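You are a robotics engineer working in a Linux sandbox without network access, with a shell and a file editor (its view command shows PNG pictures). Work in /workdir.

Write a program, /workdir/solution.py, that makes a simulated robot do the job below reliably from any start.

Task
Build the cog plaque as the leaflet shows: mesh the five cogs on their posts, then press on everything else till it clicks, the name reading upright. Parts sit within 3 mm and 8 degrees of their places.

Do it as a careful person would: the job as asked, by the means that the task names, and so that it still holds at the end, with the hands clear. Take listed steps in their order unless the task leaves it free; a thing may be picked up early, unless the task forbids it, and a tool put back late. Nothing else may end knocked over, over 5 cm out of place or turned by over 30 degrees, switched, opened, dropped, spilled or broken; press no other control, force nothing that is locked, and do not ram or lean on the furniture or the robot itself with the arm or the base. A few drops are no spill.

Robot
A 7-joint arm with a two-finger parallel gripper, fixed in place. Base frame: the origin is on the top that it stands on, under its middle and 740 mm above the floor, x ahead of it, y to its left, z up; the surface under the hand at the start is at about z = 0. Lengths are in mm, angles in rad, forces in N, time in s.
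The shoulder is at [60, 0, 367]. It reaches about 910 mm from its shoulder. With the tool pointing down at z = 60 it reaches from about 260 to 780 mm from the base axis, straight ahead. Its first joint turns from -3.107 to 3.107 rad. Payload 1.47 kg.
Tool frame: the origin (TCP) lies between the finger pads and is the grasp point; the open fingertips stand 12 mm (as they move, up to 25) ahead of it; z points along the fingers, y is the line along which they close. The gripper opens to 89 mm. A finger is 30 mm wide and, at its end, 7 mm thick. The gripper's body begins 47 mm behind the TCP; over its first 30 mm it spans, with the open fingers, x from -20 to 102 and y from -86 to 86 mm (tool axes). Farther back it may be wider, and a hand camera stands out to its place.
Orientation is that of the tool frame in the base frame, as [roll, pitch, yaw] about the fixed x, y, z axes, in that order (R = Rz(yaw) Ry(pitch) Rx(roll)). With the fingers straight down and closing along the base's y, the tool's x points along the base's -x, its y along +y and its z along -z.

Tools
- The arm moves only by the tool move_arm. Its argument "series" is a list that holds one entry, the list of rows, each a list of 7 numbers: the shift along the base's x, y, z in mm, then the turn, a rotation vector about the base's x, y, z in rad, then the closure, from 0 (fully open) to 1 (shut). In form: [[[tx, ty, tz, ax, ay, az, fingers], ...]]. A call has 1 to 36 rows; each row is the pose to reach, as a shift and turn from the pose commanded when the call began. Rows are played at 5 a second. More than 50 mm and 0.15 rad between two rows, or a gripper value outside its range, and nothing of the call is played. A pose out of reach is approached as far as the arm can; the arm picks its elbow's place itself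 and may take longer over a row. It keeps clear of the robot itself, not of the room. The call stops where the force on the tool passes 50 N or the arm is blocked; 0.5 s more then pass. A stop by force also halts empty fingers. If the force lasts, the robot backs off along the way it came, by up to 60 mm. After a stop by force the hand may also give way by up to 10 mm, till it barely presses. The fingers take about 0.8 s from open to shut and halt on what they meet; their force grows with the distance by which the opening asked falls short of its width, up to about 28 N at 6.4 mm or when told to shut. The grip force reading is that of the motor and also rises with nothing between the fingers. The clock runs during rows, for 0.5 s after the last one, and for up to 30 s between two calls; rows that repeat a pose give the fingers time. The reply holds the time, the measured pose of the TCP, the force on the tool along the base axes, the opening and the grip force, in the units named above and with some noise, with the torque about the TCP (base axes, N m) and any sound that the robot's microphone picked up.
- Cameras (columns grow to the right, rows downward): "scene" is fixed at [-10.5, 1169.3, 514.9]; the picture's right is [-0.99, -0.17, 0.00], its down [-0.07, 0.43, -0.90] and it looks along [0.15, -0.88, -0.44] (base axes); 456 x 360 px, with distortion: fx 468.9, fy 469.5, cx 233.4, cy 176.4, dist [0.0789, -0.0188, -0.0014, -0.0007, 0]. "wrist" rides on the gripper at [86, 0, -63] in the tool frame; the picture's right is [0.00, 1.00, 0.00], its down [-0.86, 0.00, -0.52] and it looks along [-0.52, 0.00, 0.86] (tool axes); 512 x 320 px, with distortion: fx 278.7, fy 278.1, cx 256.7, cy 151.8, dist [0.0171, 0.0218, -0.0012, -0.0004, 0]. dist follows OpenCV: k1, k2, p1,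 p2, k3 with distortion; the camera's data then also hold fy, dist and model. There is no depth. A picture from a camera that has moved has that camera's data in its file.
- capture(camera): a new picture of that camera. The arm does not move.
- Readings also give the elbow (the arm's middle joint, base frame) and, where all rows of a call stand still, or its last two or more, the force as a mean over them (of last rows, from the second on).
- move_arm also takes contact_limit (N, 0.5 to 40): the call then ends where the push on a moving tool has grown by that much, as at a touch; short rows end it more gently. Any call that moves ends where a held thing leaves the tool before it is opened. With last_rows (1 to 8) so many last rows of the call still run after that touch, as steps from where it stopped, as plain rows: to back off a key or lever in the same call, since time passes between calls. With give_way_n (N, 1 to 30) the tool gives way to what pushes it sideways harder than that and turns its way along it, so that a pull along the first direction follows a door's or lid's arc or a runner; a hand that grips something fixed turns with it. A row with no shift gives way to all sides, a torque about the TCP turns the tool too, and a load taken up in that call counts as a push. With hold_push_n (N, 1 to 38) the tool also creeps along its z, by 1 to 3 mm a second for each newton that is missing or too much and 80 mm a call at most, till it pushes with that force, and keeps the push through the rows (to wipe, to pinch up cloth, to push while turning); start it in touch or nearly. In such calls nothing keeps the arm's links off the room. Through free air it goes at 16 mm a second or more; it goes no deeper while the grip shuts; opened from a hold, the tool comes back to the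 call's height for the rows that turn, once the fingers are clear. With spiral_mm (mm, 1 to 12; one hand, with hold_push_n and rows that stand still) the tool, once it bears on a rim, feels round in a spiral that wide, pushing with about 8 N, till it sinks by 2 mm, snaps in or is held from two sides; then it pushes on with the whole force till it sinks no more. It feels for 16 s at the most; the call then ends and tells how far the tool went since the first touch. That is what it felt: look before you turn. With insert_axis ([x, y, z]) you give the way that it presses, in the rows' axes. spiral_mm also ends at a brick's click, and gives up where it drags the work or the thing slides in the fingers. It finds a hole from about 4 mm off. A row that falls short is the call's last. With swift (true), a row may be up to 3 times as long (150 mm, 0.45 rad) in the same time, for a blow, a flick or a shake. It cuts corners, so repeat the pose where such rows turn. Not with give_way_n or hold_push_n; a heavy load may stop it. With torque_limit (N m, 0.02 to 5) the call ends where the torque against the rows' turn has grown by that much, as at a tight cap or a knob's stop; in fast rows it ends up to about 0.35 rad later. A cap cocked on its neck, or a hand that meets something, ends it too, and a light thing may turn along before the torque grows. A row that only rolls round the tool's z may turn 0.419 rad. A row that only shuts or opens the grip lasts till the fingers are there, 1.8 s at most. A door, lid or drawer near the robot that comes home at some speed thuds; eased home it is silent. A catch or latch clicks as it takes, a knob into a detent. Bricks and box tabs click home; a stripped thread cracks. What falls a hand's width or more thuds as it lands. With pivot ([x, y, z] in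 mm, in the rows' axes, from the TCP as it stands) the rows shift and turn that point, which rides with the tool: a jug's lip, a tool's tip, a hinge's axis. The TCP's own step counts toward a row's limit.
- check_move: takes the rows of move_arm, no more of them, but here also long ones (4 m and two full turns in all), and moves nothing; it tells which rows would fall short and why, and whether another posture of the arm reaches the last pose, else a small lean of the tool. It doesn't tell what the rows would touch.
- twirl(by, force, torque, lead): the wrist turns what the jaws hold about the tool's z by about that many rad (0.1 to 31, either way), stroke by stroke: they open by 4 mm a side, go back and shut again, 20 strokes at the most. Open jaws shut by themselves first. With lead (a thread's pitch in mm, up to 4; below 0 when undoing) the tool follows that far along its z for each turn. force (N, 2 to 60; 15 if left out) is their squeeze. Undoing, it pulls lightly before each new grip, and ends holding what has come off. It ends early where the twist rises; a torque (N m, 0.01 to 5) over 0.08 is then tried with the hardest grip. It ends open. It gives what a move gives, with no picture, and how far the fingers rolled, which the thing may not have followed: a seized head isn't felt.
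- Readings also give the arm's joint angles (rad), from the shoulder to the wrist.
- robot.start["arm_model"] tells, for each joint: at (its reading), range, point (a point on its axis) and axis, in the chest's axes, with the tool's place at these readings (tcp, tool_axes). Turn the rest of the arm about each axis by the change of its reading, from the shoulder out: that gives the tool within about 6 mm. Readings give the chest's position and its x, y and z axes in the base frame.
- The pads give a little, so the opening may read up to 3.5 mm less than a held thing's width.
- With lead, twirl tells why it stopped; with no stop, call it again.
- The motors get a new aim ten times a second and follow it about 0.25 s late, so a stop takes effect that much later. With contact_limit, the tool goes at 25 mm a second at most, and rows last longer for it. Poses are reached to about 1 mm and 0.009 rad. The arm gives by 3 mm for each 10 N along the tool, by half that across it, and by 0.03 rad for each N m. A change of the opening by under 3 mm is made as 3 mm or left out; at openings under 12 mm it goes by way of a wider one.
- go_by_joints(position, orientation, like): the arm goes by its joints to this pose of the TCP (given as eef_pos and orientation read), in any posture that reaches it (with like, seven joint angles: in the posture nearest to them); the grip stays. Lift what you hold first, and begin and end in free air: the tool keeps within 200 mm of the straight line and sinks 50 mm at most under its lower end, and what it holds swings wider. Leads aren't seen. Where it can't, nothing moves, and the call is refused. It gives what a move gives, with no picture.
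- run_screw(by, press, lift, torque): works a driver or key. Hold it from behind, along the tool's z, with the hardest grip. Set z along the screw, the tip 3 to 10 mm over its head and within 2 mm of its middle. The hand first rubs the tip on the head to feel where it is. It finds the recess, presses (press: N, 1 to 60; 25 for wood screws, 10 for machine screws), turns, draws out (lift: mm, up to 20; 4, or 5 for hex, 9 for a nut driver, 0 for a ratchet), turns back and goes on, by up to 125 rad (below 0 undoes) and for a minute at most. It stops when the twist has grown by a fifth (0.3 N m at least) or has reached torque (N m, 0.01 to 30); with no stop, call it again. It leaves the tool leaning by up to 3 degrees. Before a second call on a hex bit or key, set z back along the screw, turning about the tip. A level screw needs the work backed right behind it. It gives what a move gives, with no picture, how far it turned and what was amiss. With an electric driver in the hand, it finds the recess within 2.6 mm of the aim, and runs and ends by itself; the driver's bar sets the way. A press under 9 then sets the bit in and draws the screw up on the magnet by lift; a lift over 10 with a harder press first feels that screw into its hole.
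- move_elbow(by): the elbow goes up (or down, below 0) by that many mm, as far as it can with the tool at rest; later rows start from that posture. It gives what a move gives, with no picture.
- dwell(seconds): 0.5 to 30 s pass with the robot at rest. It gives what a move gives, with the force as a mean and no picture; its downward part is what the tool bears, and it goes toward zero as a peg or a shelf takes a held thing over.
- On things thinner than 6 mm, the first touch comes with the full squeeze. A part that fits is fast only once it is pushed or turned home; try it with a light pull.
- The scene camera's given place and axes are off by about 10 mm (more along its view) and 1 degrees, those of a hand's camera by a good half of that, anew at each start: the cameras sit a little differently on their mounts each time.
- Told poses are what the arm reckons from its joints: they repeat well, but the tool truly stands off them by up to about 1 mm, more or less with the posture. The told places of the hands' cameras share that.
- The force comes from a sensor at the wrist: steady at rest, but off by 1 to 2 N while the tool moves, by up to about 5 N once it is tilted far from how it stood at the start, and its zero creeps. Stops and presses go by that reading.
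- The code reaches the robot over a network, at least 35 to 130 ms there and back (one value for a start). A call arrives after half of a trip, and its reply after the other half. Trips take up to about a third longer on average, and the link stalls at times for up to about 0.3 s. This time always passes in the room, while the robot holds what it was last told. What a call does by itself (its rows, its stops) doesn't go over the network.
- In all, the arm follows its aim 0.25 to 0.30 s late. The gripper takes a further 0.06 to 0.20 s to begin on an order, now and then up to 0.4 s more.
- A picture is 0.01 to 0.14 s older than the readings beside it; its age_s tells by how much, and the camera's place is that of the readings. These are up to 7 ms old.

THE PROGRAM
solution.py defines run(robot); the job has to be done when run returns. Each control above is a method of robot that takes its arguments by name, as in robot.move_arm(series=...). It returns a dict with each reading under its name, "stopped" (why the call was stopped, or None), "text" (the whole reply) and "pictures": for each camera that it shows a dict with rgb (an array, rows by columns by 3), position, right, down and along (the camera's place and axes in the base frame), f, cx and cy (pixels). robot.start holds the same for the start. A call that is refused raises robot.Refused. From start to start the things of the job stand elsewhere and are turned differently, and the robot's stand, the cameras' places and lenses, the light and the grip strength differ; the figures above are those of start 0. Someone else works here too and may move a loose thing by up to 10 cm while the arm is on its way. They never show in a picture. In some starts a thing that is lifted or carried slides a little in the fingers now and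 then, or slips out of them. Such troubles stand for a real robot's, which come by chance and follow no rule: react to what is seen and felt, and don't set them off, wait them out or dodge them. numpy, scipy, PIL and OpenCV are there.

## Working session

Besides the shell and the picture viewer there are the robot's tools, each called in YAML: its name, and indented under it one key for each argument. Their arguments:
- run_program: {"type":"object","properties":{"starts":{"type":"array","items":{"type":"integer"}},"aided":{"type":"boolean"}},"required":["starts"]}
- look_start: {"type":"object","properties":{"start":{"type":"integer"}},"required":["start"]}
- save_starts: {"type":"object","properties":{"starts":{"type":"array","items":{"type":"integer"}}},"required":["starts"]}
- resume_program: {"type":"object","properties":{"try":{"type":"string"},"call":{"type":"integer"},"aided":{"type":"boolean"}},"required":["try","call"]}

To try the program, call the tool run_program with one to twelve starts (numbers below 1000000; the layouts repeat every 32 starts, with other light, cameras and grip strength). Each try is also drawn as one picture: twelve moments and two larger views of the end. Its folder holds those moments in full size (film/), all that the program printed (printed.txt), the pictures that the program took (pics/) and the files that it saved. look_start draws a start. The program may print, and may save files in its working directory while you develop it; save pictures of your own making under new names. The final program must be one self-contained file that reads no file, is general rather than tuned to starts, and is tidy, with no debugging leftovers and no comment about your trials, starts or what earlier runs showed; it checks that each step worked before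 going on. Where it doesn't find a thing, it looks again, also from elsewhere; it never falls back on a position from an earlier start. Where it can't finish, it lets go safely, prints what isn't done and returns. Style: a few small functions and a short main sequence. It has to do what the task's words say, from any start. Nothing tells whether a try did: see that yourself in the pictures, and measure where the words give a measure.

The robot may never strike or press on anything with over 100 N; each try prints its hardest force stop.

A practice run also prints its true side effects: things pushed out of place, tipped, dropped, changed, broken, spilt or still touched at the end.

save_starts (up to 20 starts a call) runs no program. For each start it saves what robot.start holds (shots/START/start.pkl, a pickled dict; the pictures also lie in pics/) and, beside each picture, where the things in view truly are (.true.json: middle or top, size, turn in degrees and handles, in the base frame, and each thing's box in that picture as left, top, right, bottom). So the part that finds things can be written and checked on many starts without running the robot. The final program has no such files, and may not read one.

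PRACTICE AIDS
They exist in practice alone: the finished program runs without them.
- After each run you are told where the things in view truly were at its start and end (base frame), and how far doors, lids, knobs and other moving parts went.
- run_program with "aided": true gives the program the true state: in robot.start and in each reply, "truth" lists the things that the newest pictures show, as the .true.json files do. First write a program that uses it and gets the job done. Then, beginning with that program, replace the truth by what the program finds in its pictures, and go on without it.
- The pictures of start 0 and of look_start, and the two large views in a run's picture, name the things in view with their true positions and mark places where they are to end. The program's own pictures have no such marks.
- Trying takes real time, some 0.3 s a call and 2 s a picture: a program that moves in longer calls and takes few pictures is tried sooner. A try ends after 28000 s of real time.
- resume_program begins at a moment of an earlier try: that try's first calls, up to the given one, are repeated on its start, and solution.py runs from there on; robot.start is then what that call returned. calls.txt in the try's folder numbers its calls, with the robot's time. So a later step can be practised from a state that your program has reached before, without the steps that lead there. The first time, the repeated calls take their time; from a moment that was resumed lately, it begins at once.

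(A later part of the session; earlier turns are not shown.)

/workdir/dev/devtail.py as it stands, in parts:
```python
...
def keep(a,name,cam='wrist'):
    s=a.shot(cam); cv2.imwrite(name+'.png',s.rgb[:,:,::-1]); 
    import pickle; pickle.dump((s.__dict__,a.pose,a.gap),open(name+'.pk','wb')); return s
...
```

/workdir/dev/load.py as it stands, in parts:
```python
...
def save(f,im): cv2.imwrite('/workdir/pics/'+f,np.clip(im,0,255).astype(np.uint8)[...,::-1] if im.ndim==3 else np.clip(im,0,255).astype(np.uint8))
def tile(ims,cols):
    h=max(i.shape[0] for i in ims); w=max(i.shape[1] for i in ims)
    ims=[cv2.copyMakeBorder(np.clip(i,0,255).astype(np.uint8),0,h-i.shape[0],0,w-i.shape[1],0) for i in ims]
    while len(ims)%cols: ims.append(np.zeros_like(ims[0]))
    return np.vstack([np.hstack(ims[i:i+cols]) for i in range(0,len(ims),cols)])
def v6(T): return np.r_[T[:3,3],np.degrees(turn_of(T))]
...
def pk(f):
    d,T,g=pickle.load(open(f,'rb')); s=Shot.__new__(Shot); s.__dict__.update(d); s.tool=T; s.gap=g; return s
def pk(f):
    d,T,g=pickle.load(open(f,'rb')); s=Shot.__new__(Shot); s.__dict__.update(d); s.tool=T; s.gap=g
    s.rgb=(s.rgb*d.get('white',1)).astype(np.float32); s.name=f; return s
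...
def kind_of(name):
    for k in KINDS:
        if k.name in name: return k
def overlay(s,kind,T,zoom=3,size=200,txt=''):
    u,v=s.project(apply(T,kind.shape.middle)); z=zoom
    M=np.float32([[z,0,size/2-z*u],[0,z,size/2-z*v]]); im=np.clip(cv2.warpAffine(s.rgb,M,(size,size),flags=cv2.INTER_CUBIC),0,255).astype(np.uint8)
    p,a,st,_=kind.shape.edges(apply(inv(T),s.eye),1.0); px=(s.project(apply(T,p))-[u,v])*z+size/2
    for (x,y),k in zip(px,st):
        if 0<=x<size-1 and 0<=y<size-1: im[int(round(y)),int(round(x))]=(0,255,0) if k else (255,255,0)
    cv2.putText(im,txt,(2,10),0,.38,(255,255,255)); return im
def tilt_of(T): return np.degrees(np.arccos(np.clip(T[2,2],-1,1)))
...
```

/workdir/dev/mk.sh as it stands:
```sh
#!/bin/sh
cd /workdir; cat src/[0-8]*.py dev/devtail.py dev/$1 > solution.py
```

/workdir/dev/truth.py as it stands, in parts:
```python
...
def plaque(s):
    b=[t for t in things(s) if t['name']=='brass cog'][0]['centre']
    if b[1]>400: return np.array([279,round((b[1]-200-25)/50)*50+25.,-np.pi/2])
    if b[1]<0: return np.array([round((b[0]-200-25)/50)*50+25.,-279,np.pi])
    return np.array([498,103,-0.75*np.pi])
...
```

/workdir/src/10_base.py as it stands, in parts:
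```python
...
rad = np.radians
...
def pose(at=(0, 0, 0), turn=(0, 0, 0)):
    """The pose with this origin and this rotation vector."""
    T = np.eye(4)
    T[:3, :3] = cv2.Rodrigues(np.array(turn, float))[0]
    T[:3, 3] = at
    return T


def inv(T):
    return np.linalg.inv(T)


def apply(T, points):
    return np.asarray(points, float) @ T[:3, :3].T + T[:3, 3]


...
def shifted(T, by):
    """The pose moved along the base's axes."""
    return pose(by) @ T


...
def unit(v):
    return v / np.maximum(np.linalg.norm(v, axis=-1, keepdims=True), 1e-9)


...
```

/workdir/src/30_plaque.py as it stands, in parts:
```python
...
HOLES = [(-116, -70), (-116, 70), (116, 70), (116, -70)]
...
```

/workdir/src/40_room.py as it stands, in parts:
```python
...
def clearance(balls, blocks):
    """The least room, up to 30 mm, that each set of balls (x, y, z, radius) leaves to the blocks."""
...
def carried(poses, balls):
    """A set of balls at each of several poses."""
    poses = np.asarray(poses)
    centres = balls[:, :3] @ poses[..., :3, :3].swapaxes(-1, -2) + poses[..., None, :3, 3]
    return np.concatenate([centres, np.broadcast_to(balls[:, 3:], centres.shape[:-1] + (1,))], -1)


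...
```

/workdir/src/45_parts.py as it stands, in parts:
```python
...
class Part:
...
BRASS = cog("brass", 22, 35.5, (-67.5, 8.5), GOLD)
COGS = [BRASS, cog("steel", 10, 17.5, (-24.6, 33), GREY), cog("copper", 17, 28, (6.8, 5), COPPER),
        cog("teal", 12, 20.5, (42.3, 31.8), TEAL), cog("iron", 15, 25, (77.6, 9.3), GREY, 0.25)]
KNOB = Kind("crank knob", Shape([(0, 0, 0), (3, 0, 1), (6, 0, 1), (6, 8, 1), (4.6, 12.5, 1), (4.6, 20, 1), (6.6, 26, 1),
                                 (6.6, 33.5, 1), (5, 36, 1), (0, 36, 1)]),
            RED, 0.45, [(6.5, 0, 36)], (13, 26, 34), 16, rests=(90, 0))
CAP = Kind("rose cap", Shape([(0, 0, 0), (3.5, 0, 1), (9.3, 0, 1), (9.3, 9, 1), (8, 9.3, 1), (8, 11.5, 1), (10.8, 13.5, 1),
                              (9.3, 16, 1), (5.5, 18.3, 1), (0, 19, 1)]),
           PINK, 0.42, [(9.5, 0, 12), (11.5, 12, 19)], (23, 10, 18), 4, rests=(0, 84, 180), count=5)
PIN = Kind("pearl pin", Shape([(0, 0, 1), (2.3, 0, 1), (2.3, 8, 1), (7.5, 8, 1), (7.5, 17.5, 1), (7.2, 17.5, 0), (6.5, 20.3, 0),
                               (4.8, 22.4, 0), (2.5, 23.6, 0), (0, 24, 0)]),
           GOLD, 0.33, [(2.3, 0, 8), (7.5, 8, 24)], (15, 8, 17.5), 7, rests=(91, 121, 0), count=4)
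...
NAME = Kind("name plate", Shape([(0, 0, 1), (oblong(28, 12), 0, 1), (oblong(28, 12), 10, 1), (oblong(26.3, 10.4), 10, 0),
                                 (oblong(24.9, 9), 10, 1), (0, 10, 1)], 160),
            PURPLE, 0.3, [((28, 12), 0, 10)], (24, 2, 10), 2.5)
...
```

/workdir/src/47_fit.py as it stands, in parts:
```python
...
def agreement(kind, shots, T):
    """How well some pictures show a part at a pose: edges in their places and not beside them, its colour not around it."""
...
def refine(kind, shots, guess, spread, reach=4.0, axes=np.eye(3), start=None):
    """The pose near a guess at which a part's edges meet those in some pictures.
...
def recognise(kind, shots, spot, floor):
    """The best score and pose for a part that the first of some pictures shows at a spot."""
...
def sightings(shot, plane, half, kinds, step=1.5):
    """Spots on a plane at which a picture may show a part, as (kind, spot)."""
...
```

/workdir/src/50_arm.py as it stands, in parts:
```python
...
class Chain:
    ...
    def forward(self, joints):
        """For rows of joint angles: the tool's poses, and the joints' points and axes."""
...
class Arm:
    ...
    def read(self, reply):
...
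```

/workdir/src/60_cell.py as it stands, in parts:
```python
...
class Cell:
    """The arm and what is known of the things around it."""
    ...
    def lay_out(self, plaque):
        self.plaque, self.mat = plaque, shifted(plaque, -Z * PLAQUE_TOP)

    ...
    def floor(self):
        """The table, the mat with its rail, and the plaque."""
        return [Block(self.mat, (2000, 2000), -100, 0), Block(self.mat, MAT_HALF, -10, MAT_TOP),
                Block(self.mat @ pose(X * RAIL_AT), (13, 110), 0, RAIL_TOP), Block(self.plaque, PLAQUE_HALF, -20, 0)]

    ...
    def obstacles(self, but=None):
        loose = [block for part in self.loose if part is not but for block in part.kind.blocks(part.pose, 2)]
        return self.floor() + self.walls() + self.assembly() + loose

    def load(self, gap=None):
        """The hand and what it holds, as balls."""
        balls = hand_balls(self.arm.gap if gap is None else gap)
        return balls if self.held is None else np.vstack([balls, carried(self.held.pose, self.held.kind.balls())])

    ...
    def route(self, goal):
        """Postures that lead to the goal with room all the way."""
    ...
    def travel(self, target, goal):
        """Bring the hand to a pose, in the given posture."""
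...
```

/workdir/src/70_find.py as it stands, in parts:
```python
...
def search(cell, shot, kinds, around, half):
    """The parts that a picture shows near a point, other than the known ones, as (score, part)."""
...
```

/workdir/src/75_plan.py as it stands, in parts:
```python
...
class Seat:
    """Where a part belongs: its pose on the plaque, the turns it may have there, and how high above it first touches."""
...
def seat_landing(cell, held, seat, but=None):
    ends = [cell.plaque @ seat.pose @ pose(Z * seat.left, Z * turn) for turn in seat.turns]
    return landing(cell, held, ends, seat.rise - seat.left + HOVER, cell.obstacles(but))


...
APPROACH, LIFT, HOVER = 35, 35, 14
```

View /workdir/pics/v3.png

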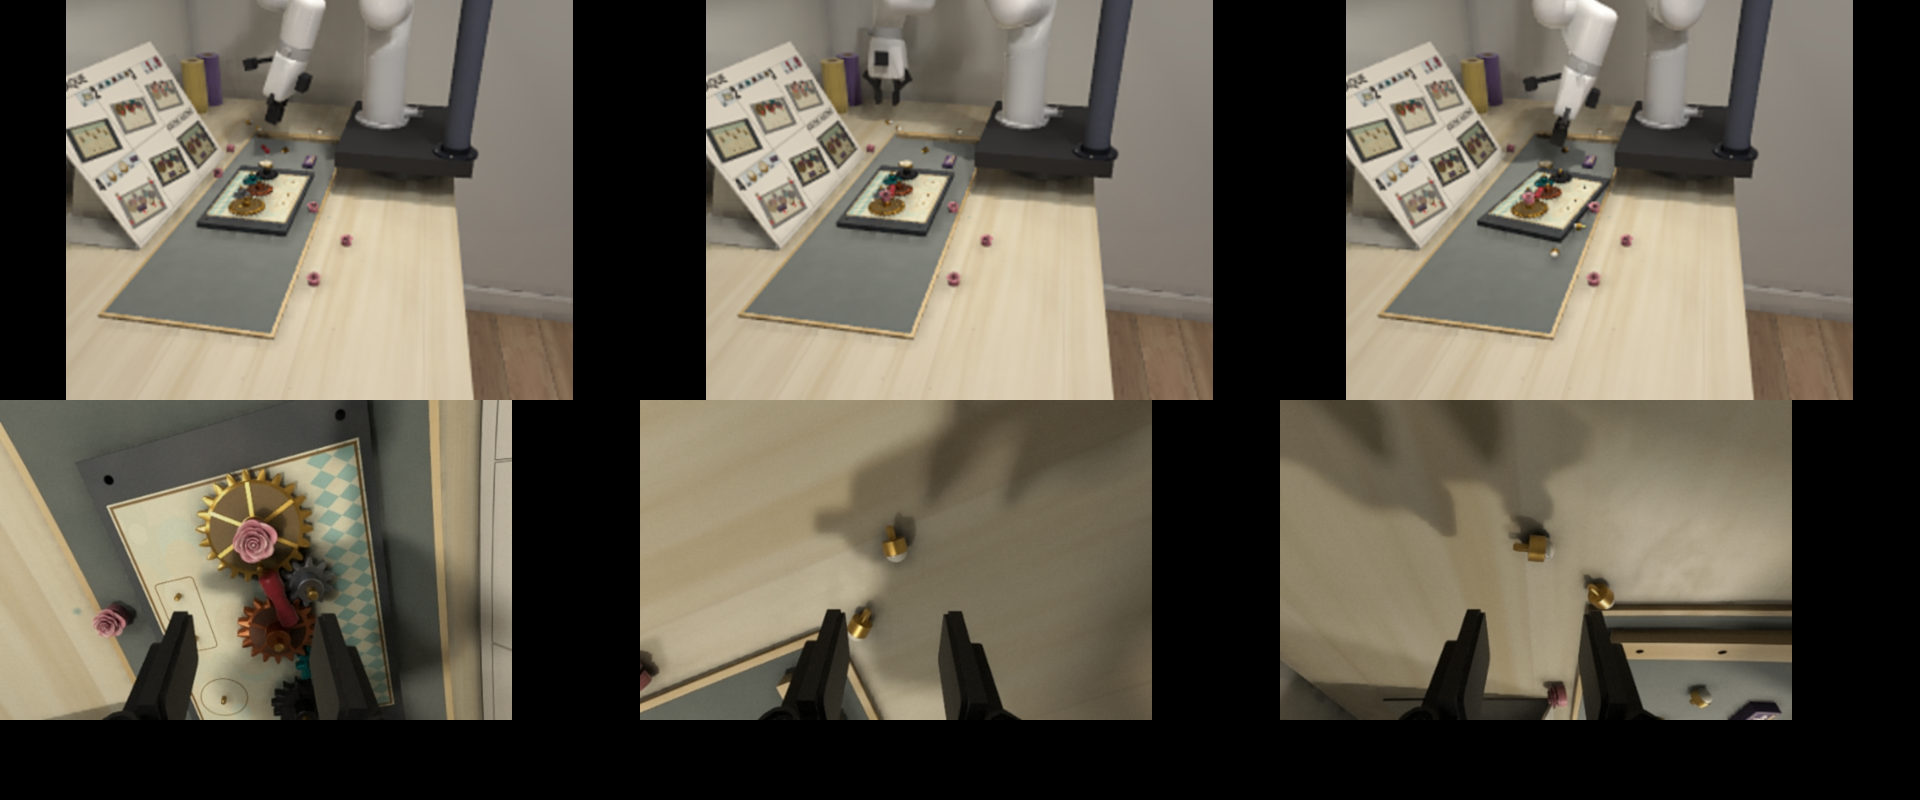

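```bash
cd /workdir && cat > /tmp/v4.py <<'E'
exec(open('/workdir/dev/load.py').read())
s=pk('runs/011_start0/p076.pk')
print('PL=np.array(%r)\nSH=np.array(%r)\nMOUNT=np.array(%r)\nWHITE=np.array(%r,np.float32)'%(s.plaque.tolist(),s.sheet.tolist(),(inv(s.told)@s.pose).tolist(),s.white.tolist()))
E
python3 /tmp/v4.py > dev/st0.txt
cat dev/st0.txt > dev/e8.py; cat >> dev/e8.py <<'E'
def run(robot):
    cell=Cell(robot); arm=cell.arm; cell.lay_out(PL); cell.sheet=SH; arm.mount=MOUNT; cell.white=WHITE; arm.closure=1.0
    cell.fitted=[Part(k,pose([*k.post,5])) for k in COGS]+[Part(KNOB,pose([-43.5,8.5,11])),Part(CAP,pose([*BRASS.post,22]))]
    G=pose([-24.47,0,25.85],rad([141.7,0,108.92])); H=pose([-24.47,0,25.85])@pose(turn=rad([141.7,2.66,108.92]))
    cell.held=Part(PIN,H)
    seat=Seat(PIN,pose([*HOLES[0],-8]),rad(np.arange(0,360,10)),8,4)
    end,joints=seat_landing(cell,cell.held,seat)
    mouth=shifted(end,Z*4); T=shifted(mouth,Z*HOVER)@inv(H)
    print('start',arm.joints,'goal',joints,T[:3,3]); 
    for q in cell.route(joints): print('stop',q,arm.chain.forward(q)[0][0][:3,3])
    sw=arm.swing; n=[0]
    def swing(q,T):
        a=arm.joints; r=sw(q,T); print('asked',q,'got',arm.joints,arm.pose[:3,3],r); print(arm.reply['text'][-300:].split('\n')[-1])
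        tr=np.linspace(a,arm.joints,30); print('  room',clearance(carried(arm.chain.forward(tr)[0],cell.load()),cell.obstacles()).round(0))
        n[0]+=1; keep(arm,f's{n[0]}','scene'); return r
    arm.swing=swing
    cell.travel(T,joints)
E
sh dev/mk.sh e8.py
```

```text
(no output)
```

resume_program:
  try: "011_start0"
  call: 303

```text
start 0: the program ran to its end; ended at 527 s after 8 calls; force stops 0; side effects: cog pin2 is still touched; picture: runs/012_start0/film.png
truly, at the start (base frame, mm): brass cog middle [349.0, 475.0, 15.0], turned -90.0 degrees; steel cog middle [274.0, 560.0, 15.0], turned -67.0 degrees; copper cog middle [334.0, 631.0, 15.0], turned 71.0 degrees; teal cog middle [257.0, 465.0, 15.0], turned -21.0 degrees; iron cog middle [232.0, 640.0, 15.0], turned 32.0 degrees; pink rose cap middle [165.0, 297.0, 15.0], turned -69.0 degrees; pink rose cap middle [404.0, 184.0, 15.0], turned 96.0 degrees; pink rose cap middle [120.0, 519.0, 9.0], turned -38.0 degrees; pink rose cap middle [430.0, 35.0, 10.0], turned -68.0 degrees; pink rose cap middle [85.0, 394.0, 9.0], turned 113.0 degrees; pearl pin middle [236.0, -136.0, 7.0], turned 9.0 degrees; pearl pin middle [288.0, 27.0, 13.0], turned -113.0 degrees; pearl pin middle [446.0, -165.0, 8.0], turned 96.0 degrees; pearl pin middle [404.0, -123.0, 7.0], turned -142.0 degrees; crank knob middle [342.0, 28.0, 12.0], turned -56.0 degrees; clock dial middle [315.0, 114.0, 11.0], turned 0.0 degrees
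truly, at the end (base frame, mm): brass cog middle [287.0, 342.0, 33.0], turned 174.0 degrees; steel cog middle [312.0, 300.0, 33.0], turned 96.0 degrees; copper cog middle [283.0, 269.0, 33.0], turned -122.0 degrees; teal cog middle [310.0, 233.0, 33.0], turned 153.0 degrees; iron cog middle [288.0, 199.0, 33.0], turned 157.0 degrees; pink rose cap middle [287.0, 342.0, 51.0], turned -54.0 degrees; pink rose cap middle [120.0, 519.0, 9.0], turned -38.0 degrees; pink rose cap middle [430.0, 35.0, 10.0], turned -68.0 degrees; pink rose cap middle [85.0, 394.0, 9.0], turned 113.0 degrees; pearl pin middle [236.0, -136.0, 7.0], turned 9.0 degrees; pearl pin middle [291.0, 26.0, 14.0], turned -25.0 degrees; pearl pin middle [212.0, 391.0, 47.0], turned 175.0 degrees; pearl pin middle [404.0, -123.0, 7.0], turned -142.0 degrees; crank knob middle [271.0, 340.0, 48.0], turned 49.0 degrees; clock dial middle [315.0, 114.0, 11.0], turned 0.0 degrees; name plate middle [219.0, 75.0, 11.0], turned -90.0 degrees
start [-0.25  0.41  0.    2.5   1.29  0.03  1.72] goal [ 1.79  0.88  0.    2.02 -1.17  1.4   2.91] [191.15 393.54  63.74]
stop [-0.35  0.19  0.    2.65  0.55  0.09  2.37] [ 428.4  -163.12  112.62]
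stop [ 1.85  0.63  0.    2.26 -1.11  1.42  2.91] [175.36 346.1  123.74]
stop [ 1.79  0.88  0.    2.02 -1.17  1.4   2.91] [191.15 393.54  63.74]
asked [-0.35  0.19  0.    2.65  0.55  0.09  2.37] got [-0.35  0.2  -0.    2.64  0.55  0.09  2.37] [ 429.3 -163.3  112.5] None
chest axes: [[1.0, 0.0, 0.0], [0.0, 1.0, 0.0], [0.0, 0.0, 1.0]]
  room [30. 30. 30. 30. 30. 30. 30. 30. 30. 30. 30. 30. 30. 30. 30. 30. 30. 30. 30. 30. 30. 30. 30. 30. 30. 30. 30. 30. 30. 30.]
[ WARN:0@381.787] global loadsave.cpp:1063 imwrite_ Unsupported depth image for selected encoder is fallbacked to CV_8U.
asked [ 0.75  0.41  0.    2.46 -0.28  0.75  2.64] got [ 0.77  0.41 -0.02  2.46 -0.28  0.77  2.65] [294.  170.5  54.5] None
chest axes: [[1.0, 0.0001, 0.0001], [-0.0001, 1.0, 0.0], [-0.0001, 0.0, 1.0]]
  room [30. 30. 30. 30. 30. 30. 30. 30. 30. 30. 30. 18. 12. 14. 20. 26. 29. 27. 25. 17.  9.  7.  5.  4.  3.  2.  1. -0. -3. -4.]
asked [ 1.85  0.63  0.    2.26 -1.11  1.42  2.91] got [ 1.83  0.63  0.02  2.26 -1.12  1.43  2.92] [175.4 346.6 124.2] None
chest axes: [[1.0, 0.0001, 0.0], [-0.0001, 1.0, 0.0], [0.0, 0.0, 1.0]]
  room [-4. -4. -4. -4. -5. -4. -3. -2. -1.  1.  3.  5.  8. 12. 16. 19. 22. 25. 27. 29. 30. 30. 30. 30. 30. 30. 30. 30. 30. 30.]
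asked [ 1.79  0.88  0.    2.02 -1.17  1.4   2.91] got [ 1.8   0.88 -0.02  2.02 -1.16  1.39  2.91] [192.  393.9  63.8] None
chest axes: [[1.0, 0.0, 0.0], [0.0, 1.0, 0.0], [0.0, 0.0, 1.0]]
  room [30. 30. 30. 30. 30. 30. 30. 30. 30. 30. 30. 30. 30. 30. 30. 30. 30. 30. 30. 30. 30. 30. 29. 27. 25. 22. 20. 18. 16. 14.]
```

```bash
cd /workdir && cat > /tmp/v5.py <<'E'
exec(open('/workdir/dev/load.py').read())
import re
txt=open('runs/011_start0/printed.txt').read()
ims=[];k=None
for l in txt.split('\n'):
    if l.startswith('=='): k=kind_of(l)
    if 'in hand' in l:
        n=int(l.split()[2]); a,b=[np.array(x.split(),float) for x in re.findall(r'\[([^\]]*)\]',l)]
        s=pk(f'runs/011_start0/p{n:03d}.pk'); seen=s.tool@pose(b[:3],rad(b[3:])); prior=seen@inv(pose(a[:3],rad(a[3:])))
        ray=unit(prior[:3,3]-s.eye); d=seen[:3,3]-prior[:3,3]
        print(k.name,n,'prior',v6(inv(s.tool)@prior)[:3],'d tool',d@s.tool[:3,:3],'along',round(d@ray,2),'perp',(d-ray*(d@ray))@s.tool[:3,:3],s.gap)
        z=2 if k.teeth or k is NAME else 3.5
        ims+= [overlay(s,k,prior,z,300,f'{n} prior'),overlay(s,k,seen,z,300,'seen')]
save('v5.png',tile(ims,6))
E
python3 /tmp/v5.py
```

```text
brass cog 21 prior [ 1.41  0.   33.14] d tool [-0.28 -0.8   0.27] along 0.39 perp [-0.01 -0.8  -0.01] 14.9
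steel cog 26 prior [-0.18 -0.   32.84] d tool [-0.3   1.04  1.36] along 1.16 perp [0.52 1.06 0.53] 16.1
copper cog 31 prior [-0.34  0.   32.15] d tool [0.41 1.03 1.35] along 0.66 perp [0.87 1.04 0.88] 16.1
teal cog 36 prior [ 0.76 -0.   33.08] d tool [-1.95 -0.88  2.17] along 2.92 perp [ 0.09 -0.88  0.09] 14.9
iron cog 51 prior [-0.57 -0.   33.56] d tool [0.93 1.72 0.9 ] along -0.04 perp [0.9  1.72 0.93] 15.2
crank knob 67 prior [-34.74  -0.    23.94] d tool [-1.16 -0.47 -1.05] along 0.37 perp [-0.85 -0.47 -1.25] 12.1
rose cap 72 prior [-4.88  0.   29.12] d tool [-1.64  0.8   2.45] along 2.86 perp [0.45 0.84 0.5 ] 21.7
pearl pin 77 prior [-24.45   0.    26.28] d tool [-0.04 -0.32  2.11] along 1.3 perp [ 1.   -0.32  1.33] 14.9
pearl pin 82 prior [-19.89   0.    13.52] d tool [-1.19  1.69  2.28] along 2.24 perp [0.66 1.72 1.02] 14.9
dial 89 prior [-0.3  -0.   27.69] d tool [-0.43  0.37  0.16] along 0.42 perp [-0.13  0.38 -0.13] 33.5
name plate 94 prior [13.51 -0.   29.15] d tool [-0.48  0.8   0.08] along 0.36 perp [-0.24  0.81 -0.19] 23.9
```

View /workdir/pics/v5.png

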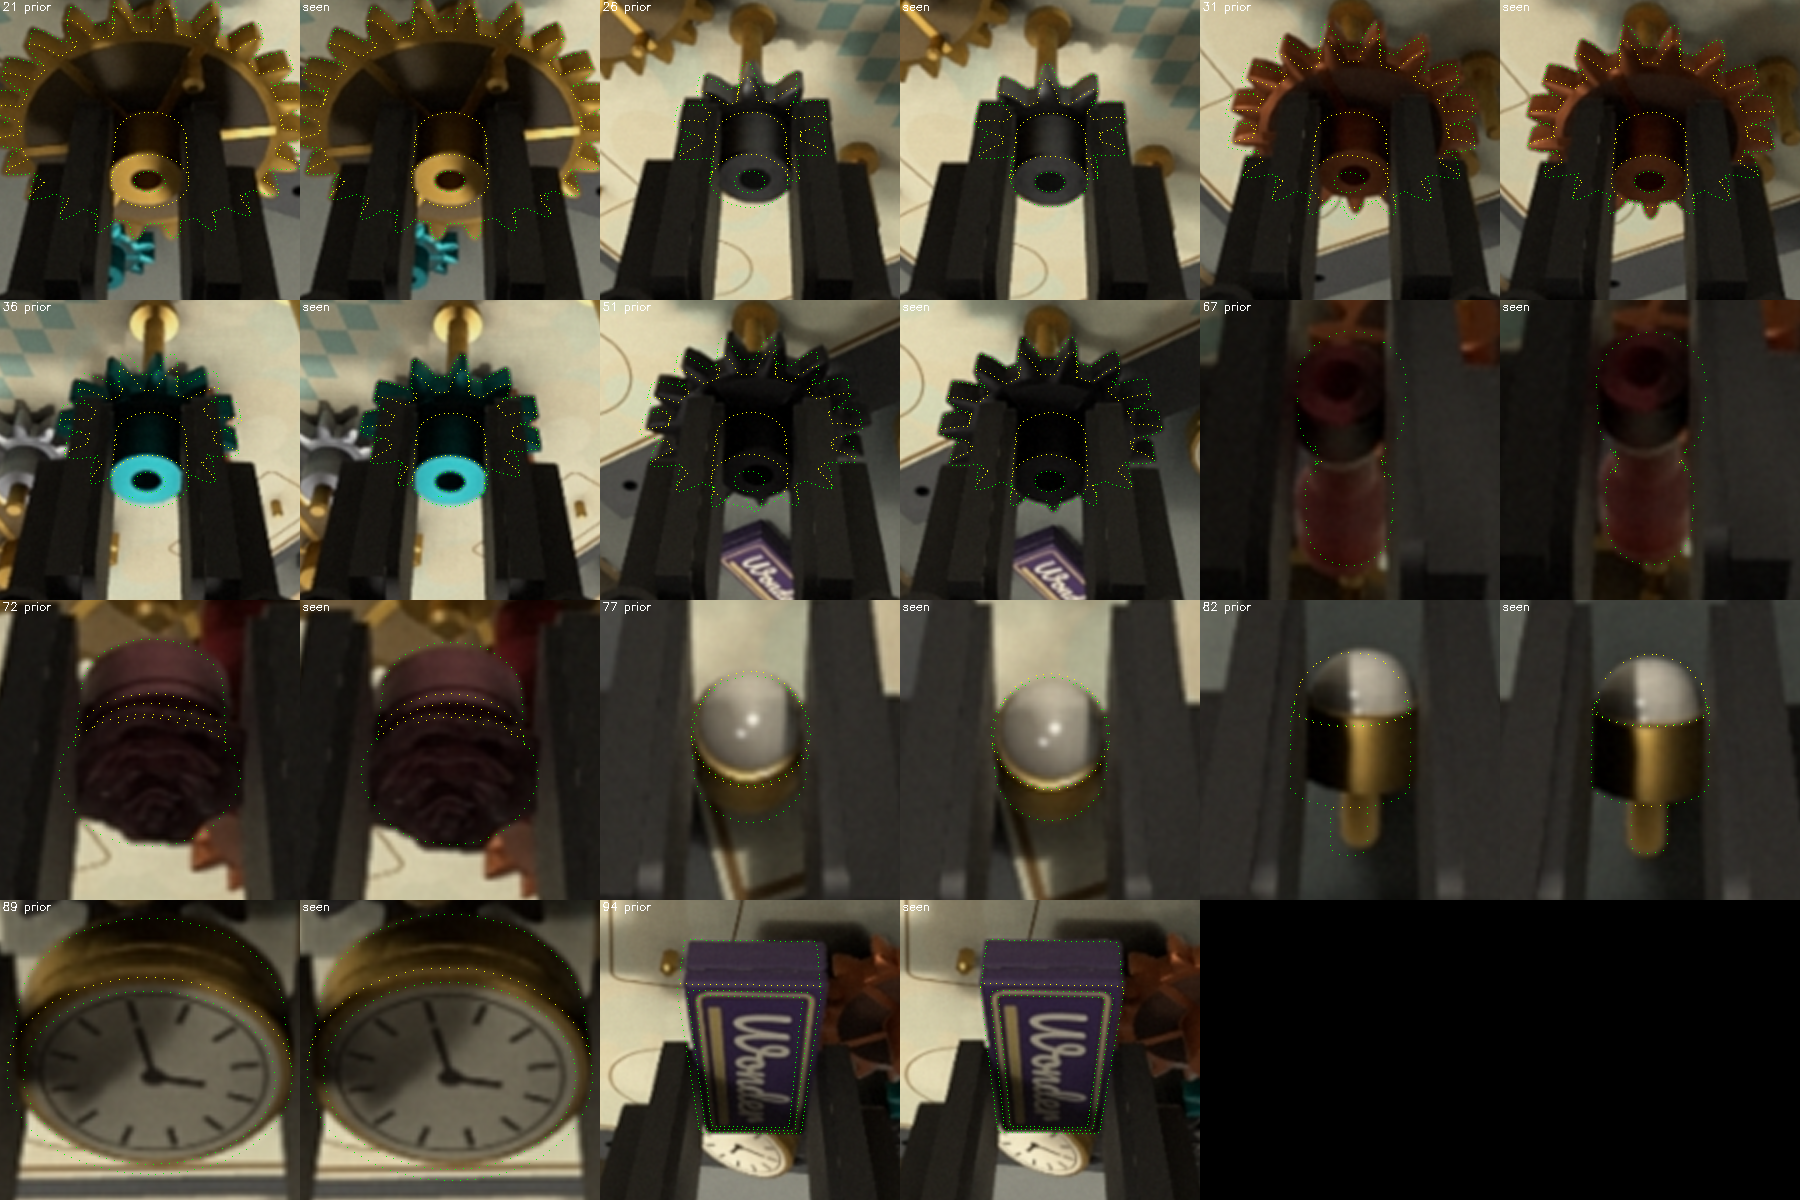

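```bash
cd /workdir && cat > /tmp/v6.py <<'E'
exec(open('/workdir/dev/load.py').read())
ims=[]
for n in (38,39,48,49,53,54,64,65):
    s=pk(f'runs/011_start0/p{n:03d}.pk'); im=np.clip(s.rgb,0,255).astype(np.uint8).copy(); im[s.hidden>0]//=2; cv2.putText(im,str(n),(5,15),0,.5,(255,255,0)); ims.append(im)
save('v6.png',tile(ims,4))
E
python3 /tmp/v6.py
```

```text
(no output)
```

View /workdir/pics/v6.png

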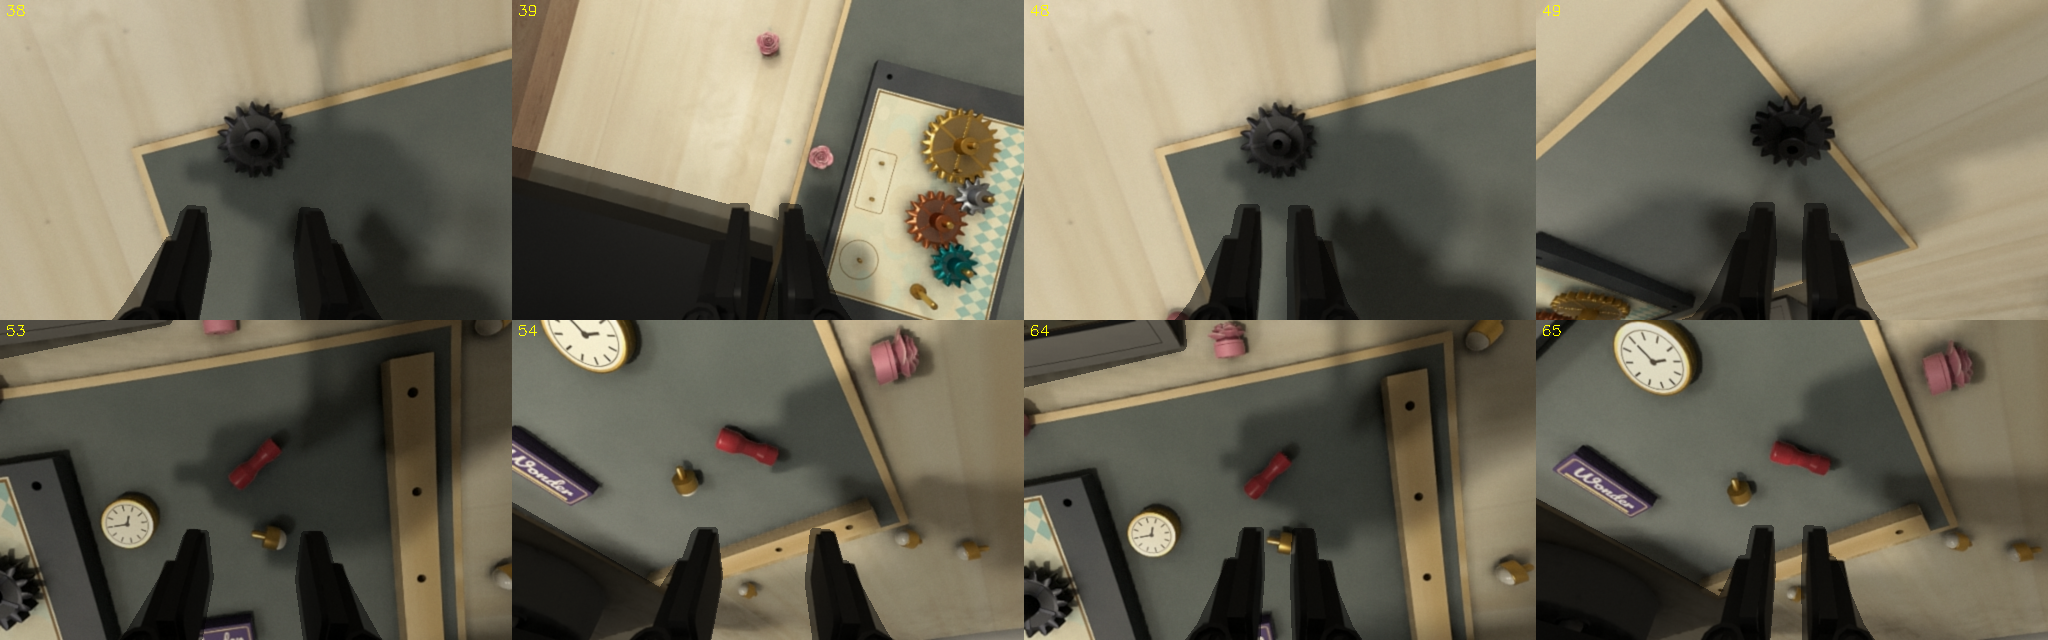

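```bash
cd /workdir && cat > /tmp/v7.py <<'E'
exec(open('/workdir/dev/load.py').read())
class C(Cell):
    def __init__(s,sh): s.plaque,s.mat,s.sheet=sh.plaque,sh.mat,sh.sheet; s.loose=[]; s.fitted=[]; s.held=None
s=pk('runs/011_start0/p038.pk'); c=C(s); K=COGS[4]; at=np.array([232,640,14.])
plane=pose([*at[:2],c.mat[2,3]+13]); ims=[]
for k,spot in sightings(s,plane,(130,130),[K]):
    sc,T=recognise(K,[s],spot,c.floor()); print(spot,sc,T[:3,3],tilt_of(T)); 
    if np.linalg.norm(spot-at)<30: ims.append(overlay(s,K,T,3,300,f'{sc:.2f}'))
for a,b in ((53,54),(64,65)):
    S=[pk(f'runs/011_start0/p{n:03d}.pk') for n in (a,b)]; at=np.array([342,27,12.])
    f=search(c,S[0],[KNOB],at,130); print([(sc,p.middle,p.pose[:3,2]) for sc,p in f])
    sc,T=recognise(KNOB,S,f[0][1].middle,c.floor()); print(sc,[agreement(KNOB,[x],T) for x in S],apply(T,KNOB.shape.middle),T[:3,2])
    ims+=[overlay(x,KNOB,T,4,300) for x in S]
    T2=refine(KNOB,S,T@pose(Z*36,X*np.pi),[3,3,3,.1,.1,.1],2); print([agreement(KNOB,[x],T2) for x in S]); ims+=[overlay(x,KNOB,T2,4,300) for x in S]
save('v7.png',tile(ims,5))
E
python3 /tmp/v7.py
```

```text
[227.5  644.5   12.44] 0.2070940222032512 [229.29 643.91   6.38] 3.800344498815919
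[187.   715.    12.44] 0.014536206101331536 [185.68 716.1   -0.43] 0.5828623977654854
[200.5  538.    12.44] 0.029253227358375804 [200.37 539.25   5.51] 1.6565548775485284
[139.   725.5   12.44] 0.02032789726244201 [136.01 727.04  -0.65] 0.8400201833164431
[257.5  647.5   12.44] 0.13383359921941734 [255.46 647.16   5.66] 2.4537972654015805
[217.   656.5   12.44] 0.12657396122362807 [217.65 654.83  -0.06] 5.5560319142089005
[]Traceback (most recent call last):
  File "/tmp/v7.py", line 12, in <module>
    sc,T=recognise(KNOB,S,f[0][1].middle,c.floor()); print(sc,[agreement(KNOB,[x],T) for x in S],apply(T,KNOB.shape.middle),T[:3,2])
                          ~^^^
IndexError: list index out of range
```

View /workdir/pics/v7.png

```text
The path /workdir/pics/v7.png does not exist. Please provide a valid path.
```

```bash
cd /workdir && cat > /tmp/v7.py <<'E'
exec(open('/workdir/dev/load.py').read())
class C(Cell):
    def __init__(s,sh): s.plaque,s.mat,s.sheet=sh.plaque,sh.mat,sh.sheet; s.loose=[]; s.fitted=[]; s.held=None
s=pk('runs/011_start0/p038.pk'); c=C(s); K=COGS[4]; at=np.array([232,640,14.])
ims=[]
sc,T=recognise(K,[s],at,c.floor()); print(sc,T[:3,3]); ims.append(overlay(s,K,T,3,300,f'{sc:.2f}'))
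sc,T=recognise(K,[s],at+[-4.5,4.5,0],c.floor()); print(sc,T[:3,3]); ims.append(overlay(s,K,T,3,300,f'{sc:.2f}'))
for a,b in ((53,54),(64,65)):
    S=[pk(f'runs/011_start0/p{n:03d}.pk') for n in (a,b)]; at=np.array([342,27,12.])
    plane=pose([*at[:2],c.mat[2,3]+13])
    for k,spot in sightings(S[0],plane,(130,130),[KNOB]):
        sc,T=recognise(KNOB,S[:1],spot,c.floor()); print(spot,sc,apply(T,KNOB.shape.middle),tilt_of(T)); 
    sc,T=recognise(KNOB,S,at,c.floor()); print(sc,[agreement(KNOB,[x],T) for x in S],apply(T,KNOB.shape.middle),T[:3,2])
    ims+=[overlay(x,KNOB,T,5,300) for x in S]
    T2=refine(KNOB,S,T@pose(Z*36,X*np.pi),[3,3,3,.1,.1,.1],2); print([agreement(KNOB,[x],T2) for x in S]); ims+=[overlay(x,KNOB,T2,5,300) for x in S]
save('v7.png',tile(ims,5))
E
python3 /tmp/v7.py
```

```text
0.39733808334666965 [231.95 640.12   5.48]
0.2052076406081984 [229.29 643.91   6.63]
[336.    36.    12.44] 0.44066109259612857 [338.6   33.58  20.84] 6.996449569909156
[349.5   16.5   12.44] 0.35667557771297514 [346.11  20.21  10.73] 93.09490076168905
0.8662245938510911 [np.float64(0.8871722437354358), np.float64(0.8452769439667464)] [341.99  26.41  10.96] [-0.58  0.82  0.03]
[np.float64(0.7724707847195013), np.float64(0.6428629415395686)]
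[336.    36.    12.44] 0.446798032950931 [338.97  32.85  21.13] 8.753842333266924
[349.5   16.5   12.44] 0.4663731017400725 [350.72  16.36  21.06] 6.43996203757906
[432.    31.5   12.44] 0.292624473725392 [437.06  39.92   5.88] 88.88204475946266
0.8192373645140745 [np.float64(0.8139248901153017), np.float64(0.8245498389128473)] [341.95  26.3   11.04] [-0.56  0.83  0.07]
[np.float64(0.8206225554566896), np.float64(0.6169575819191055)]
```

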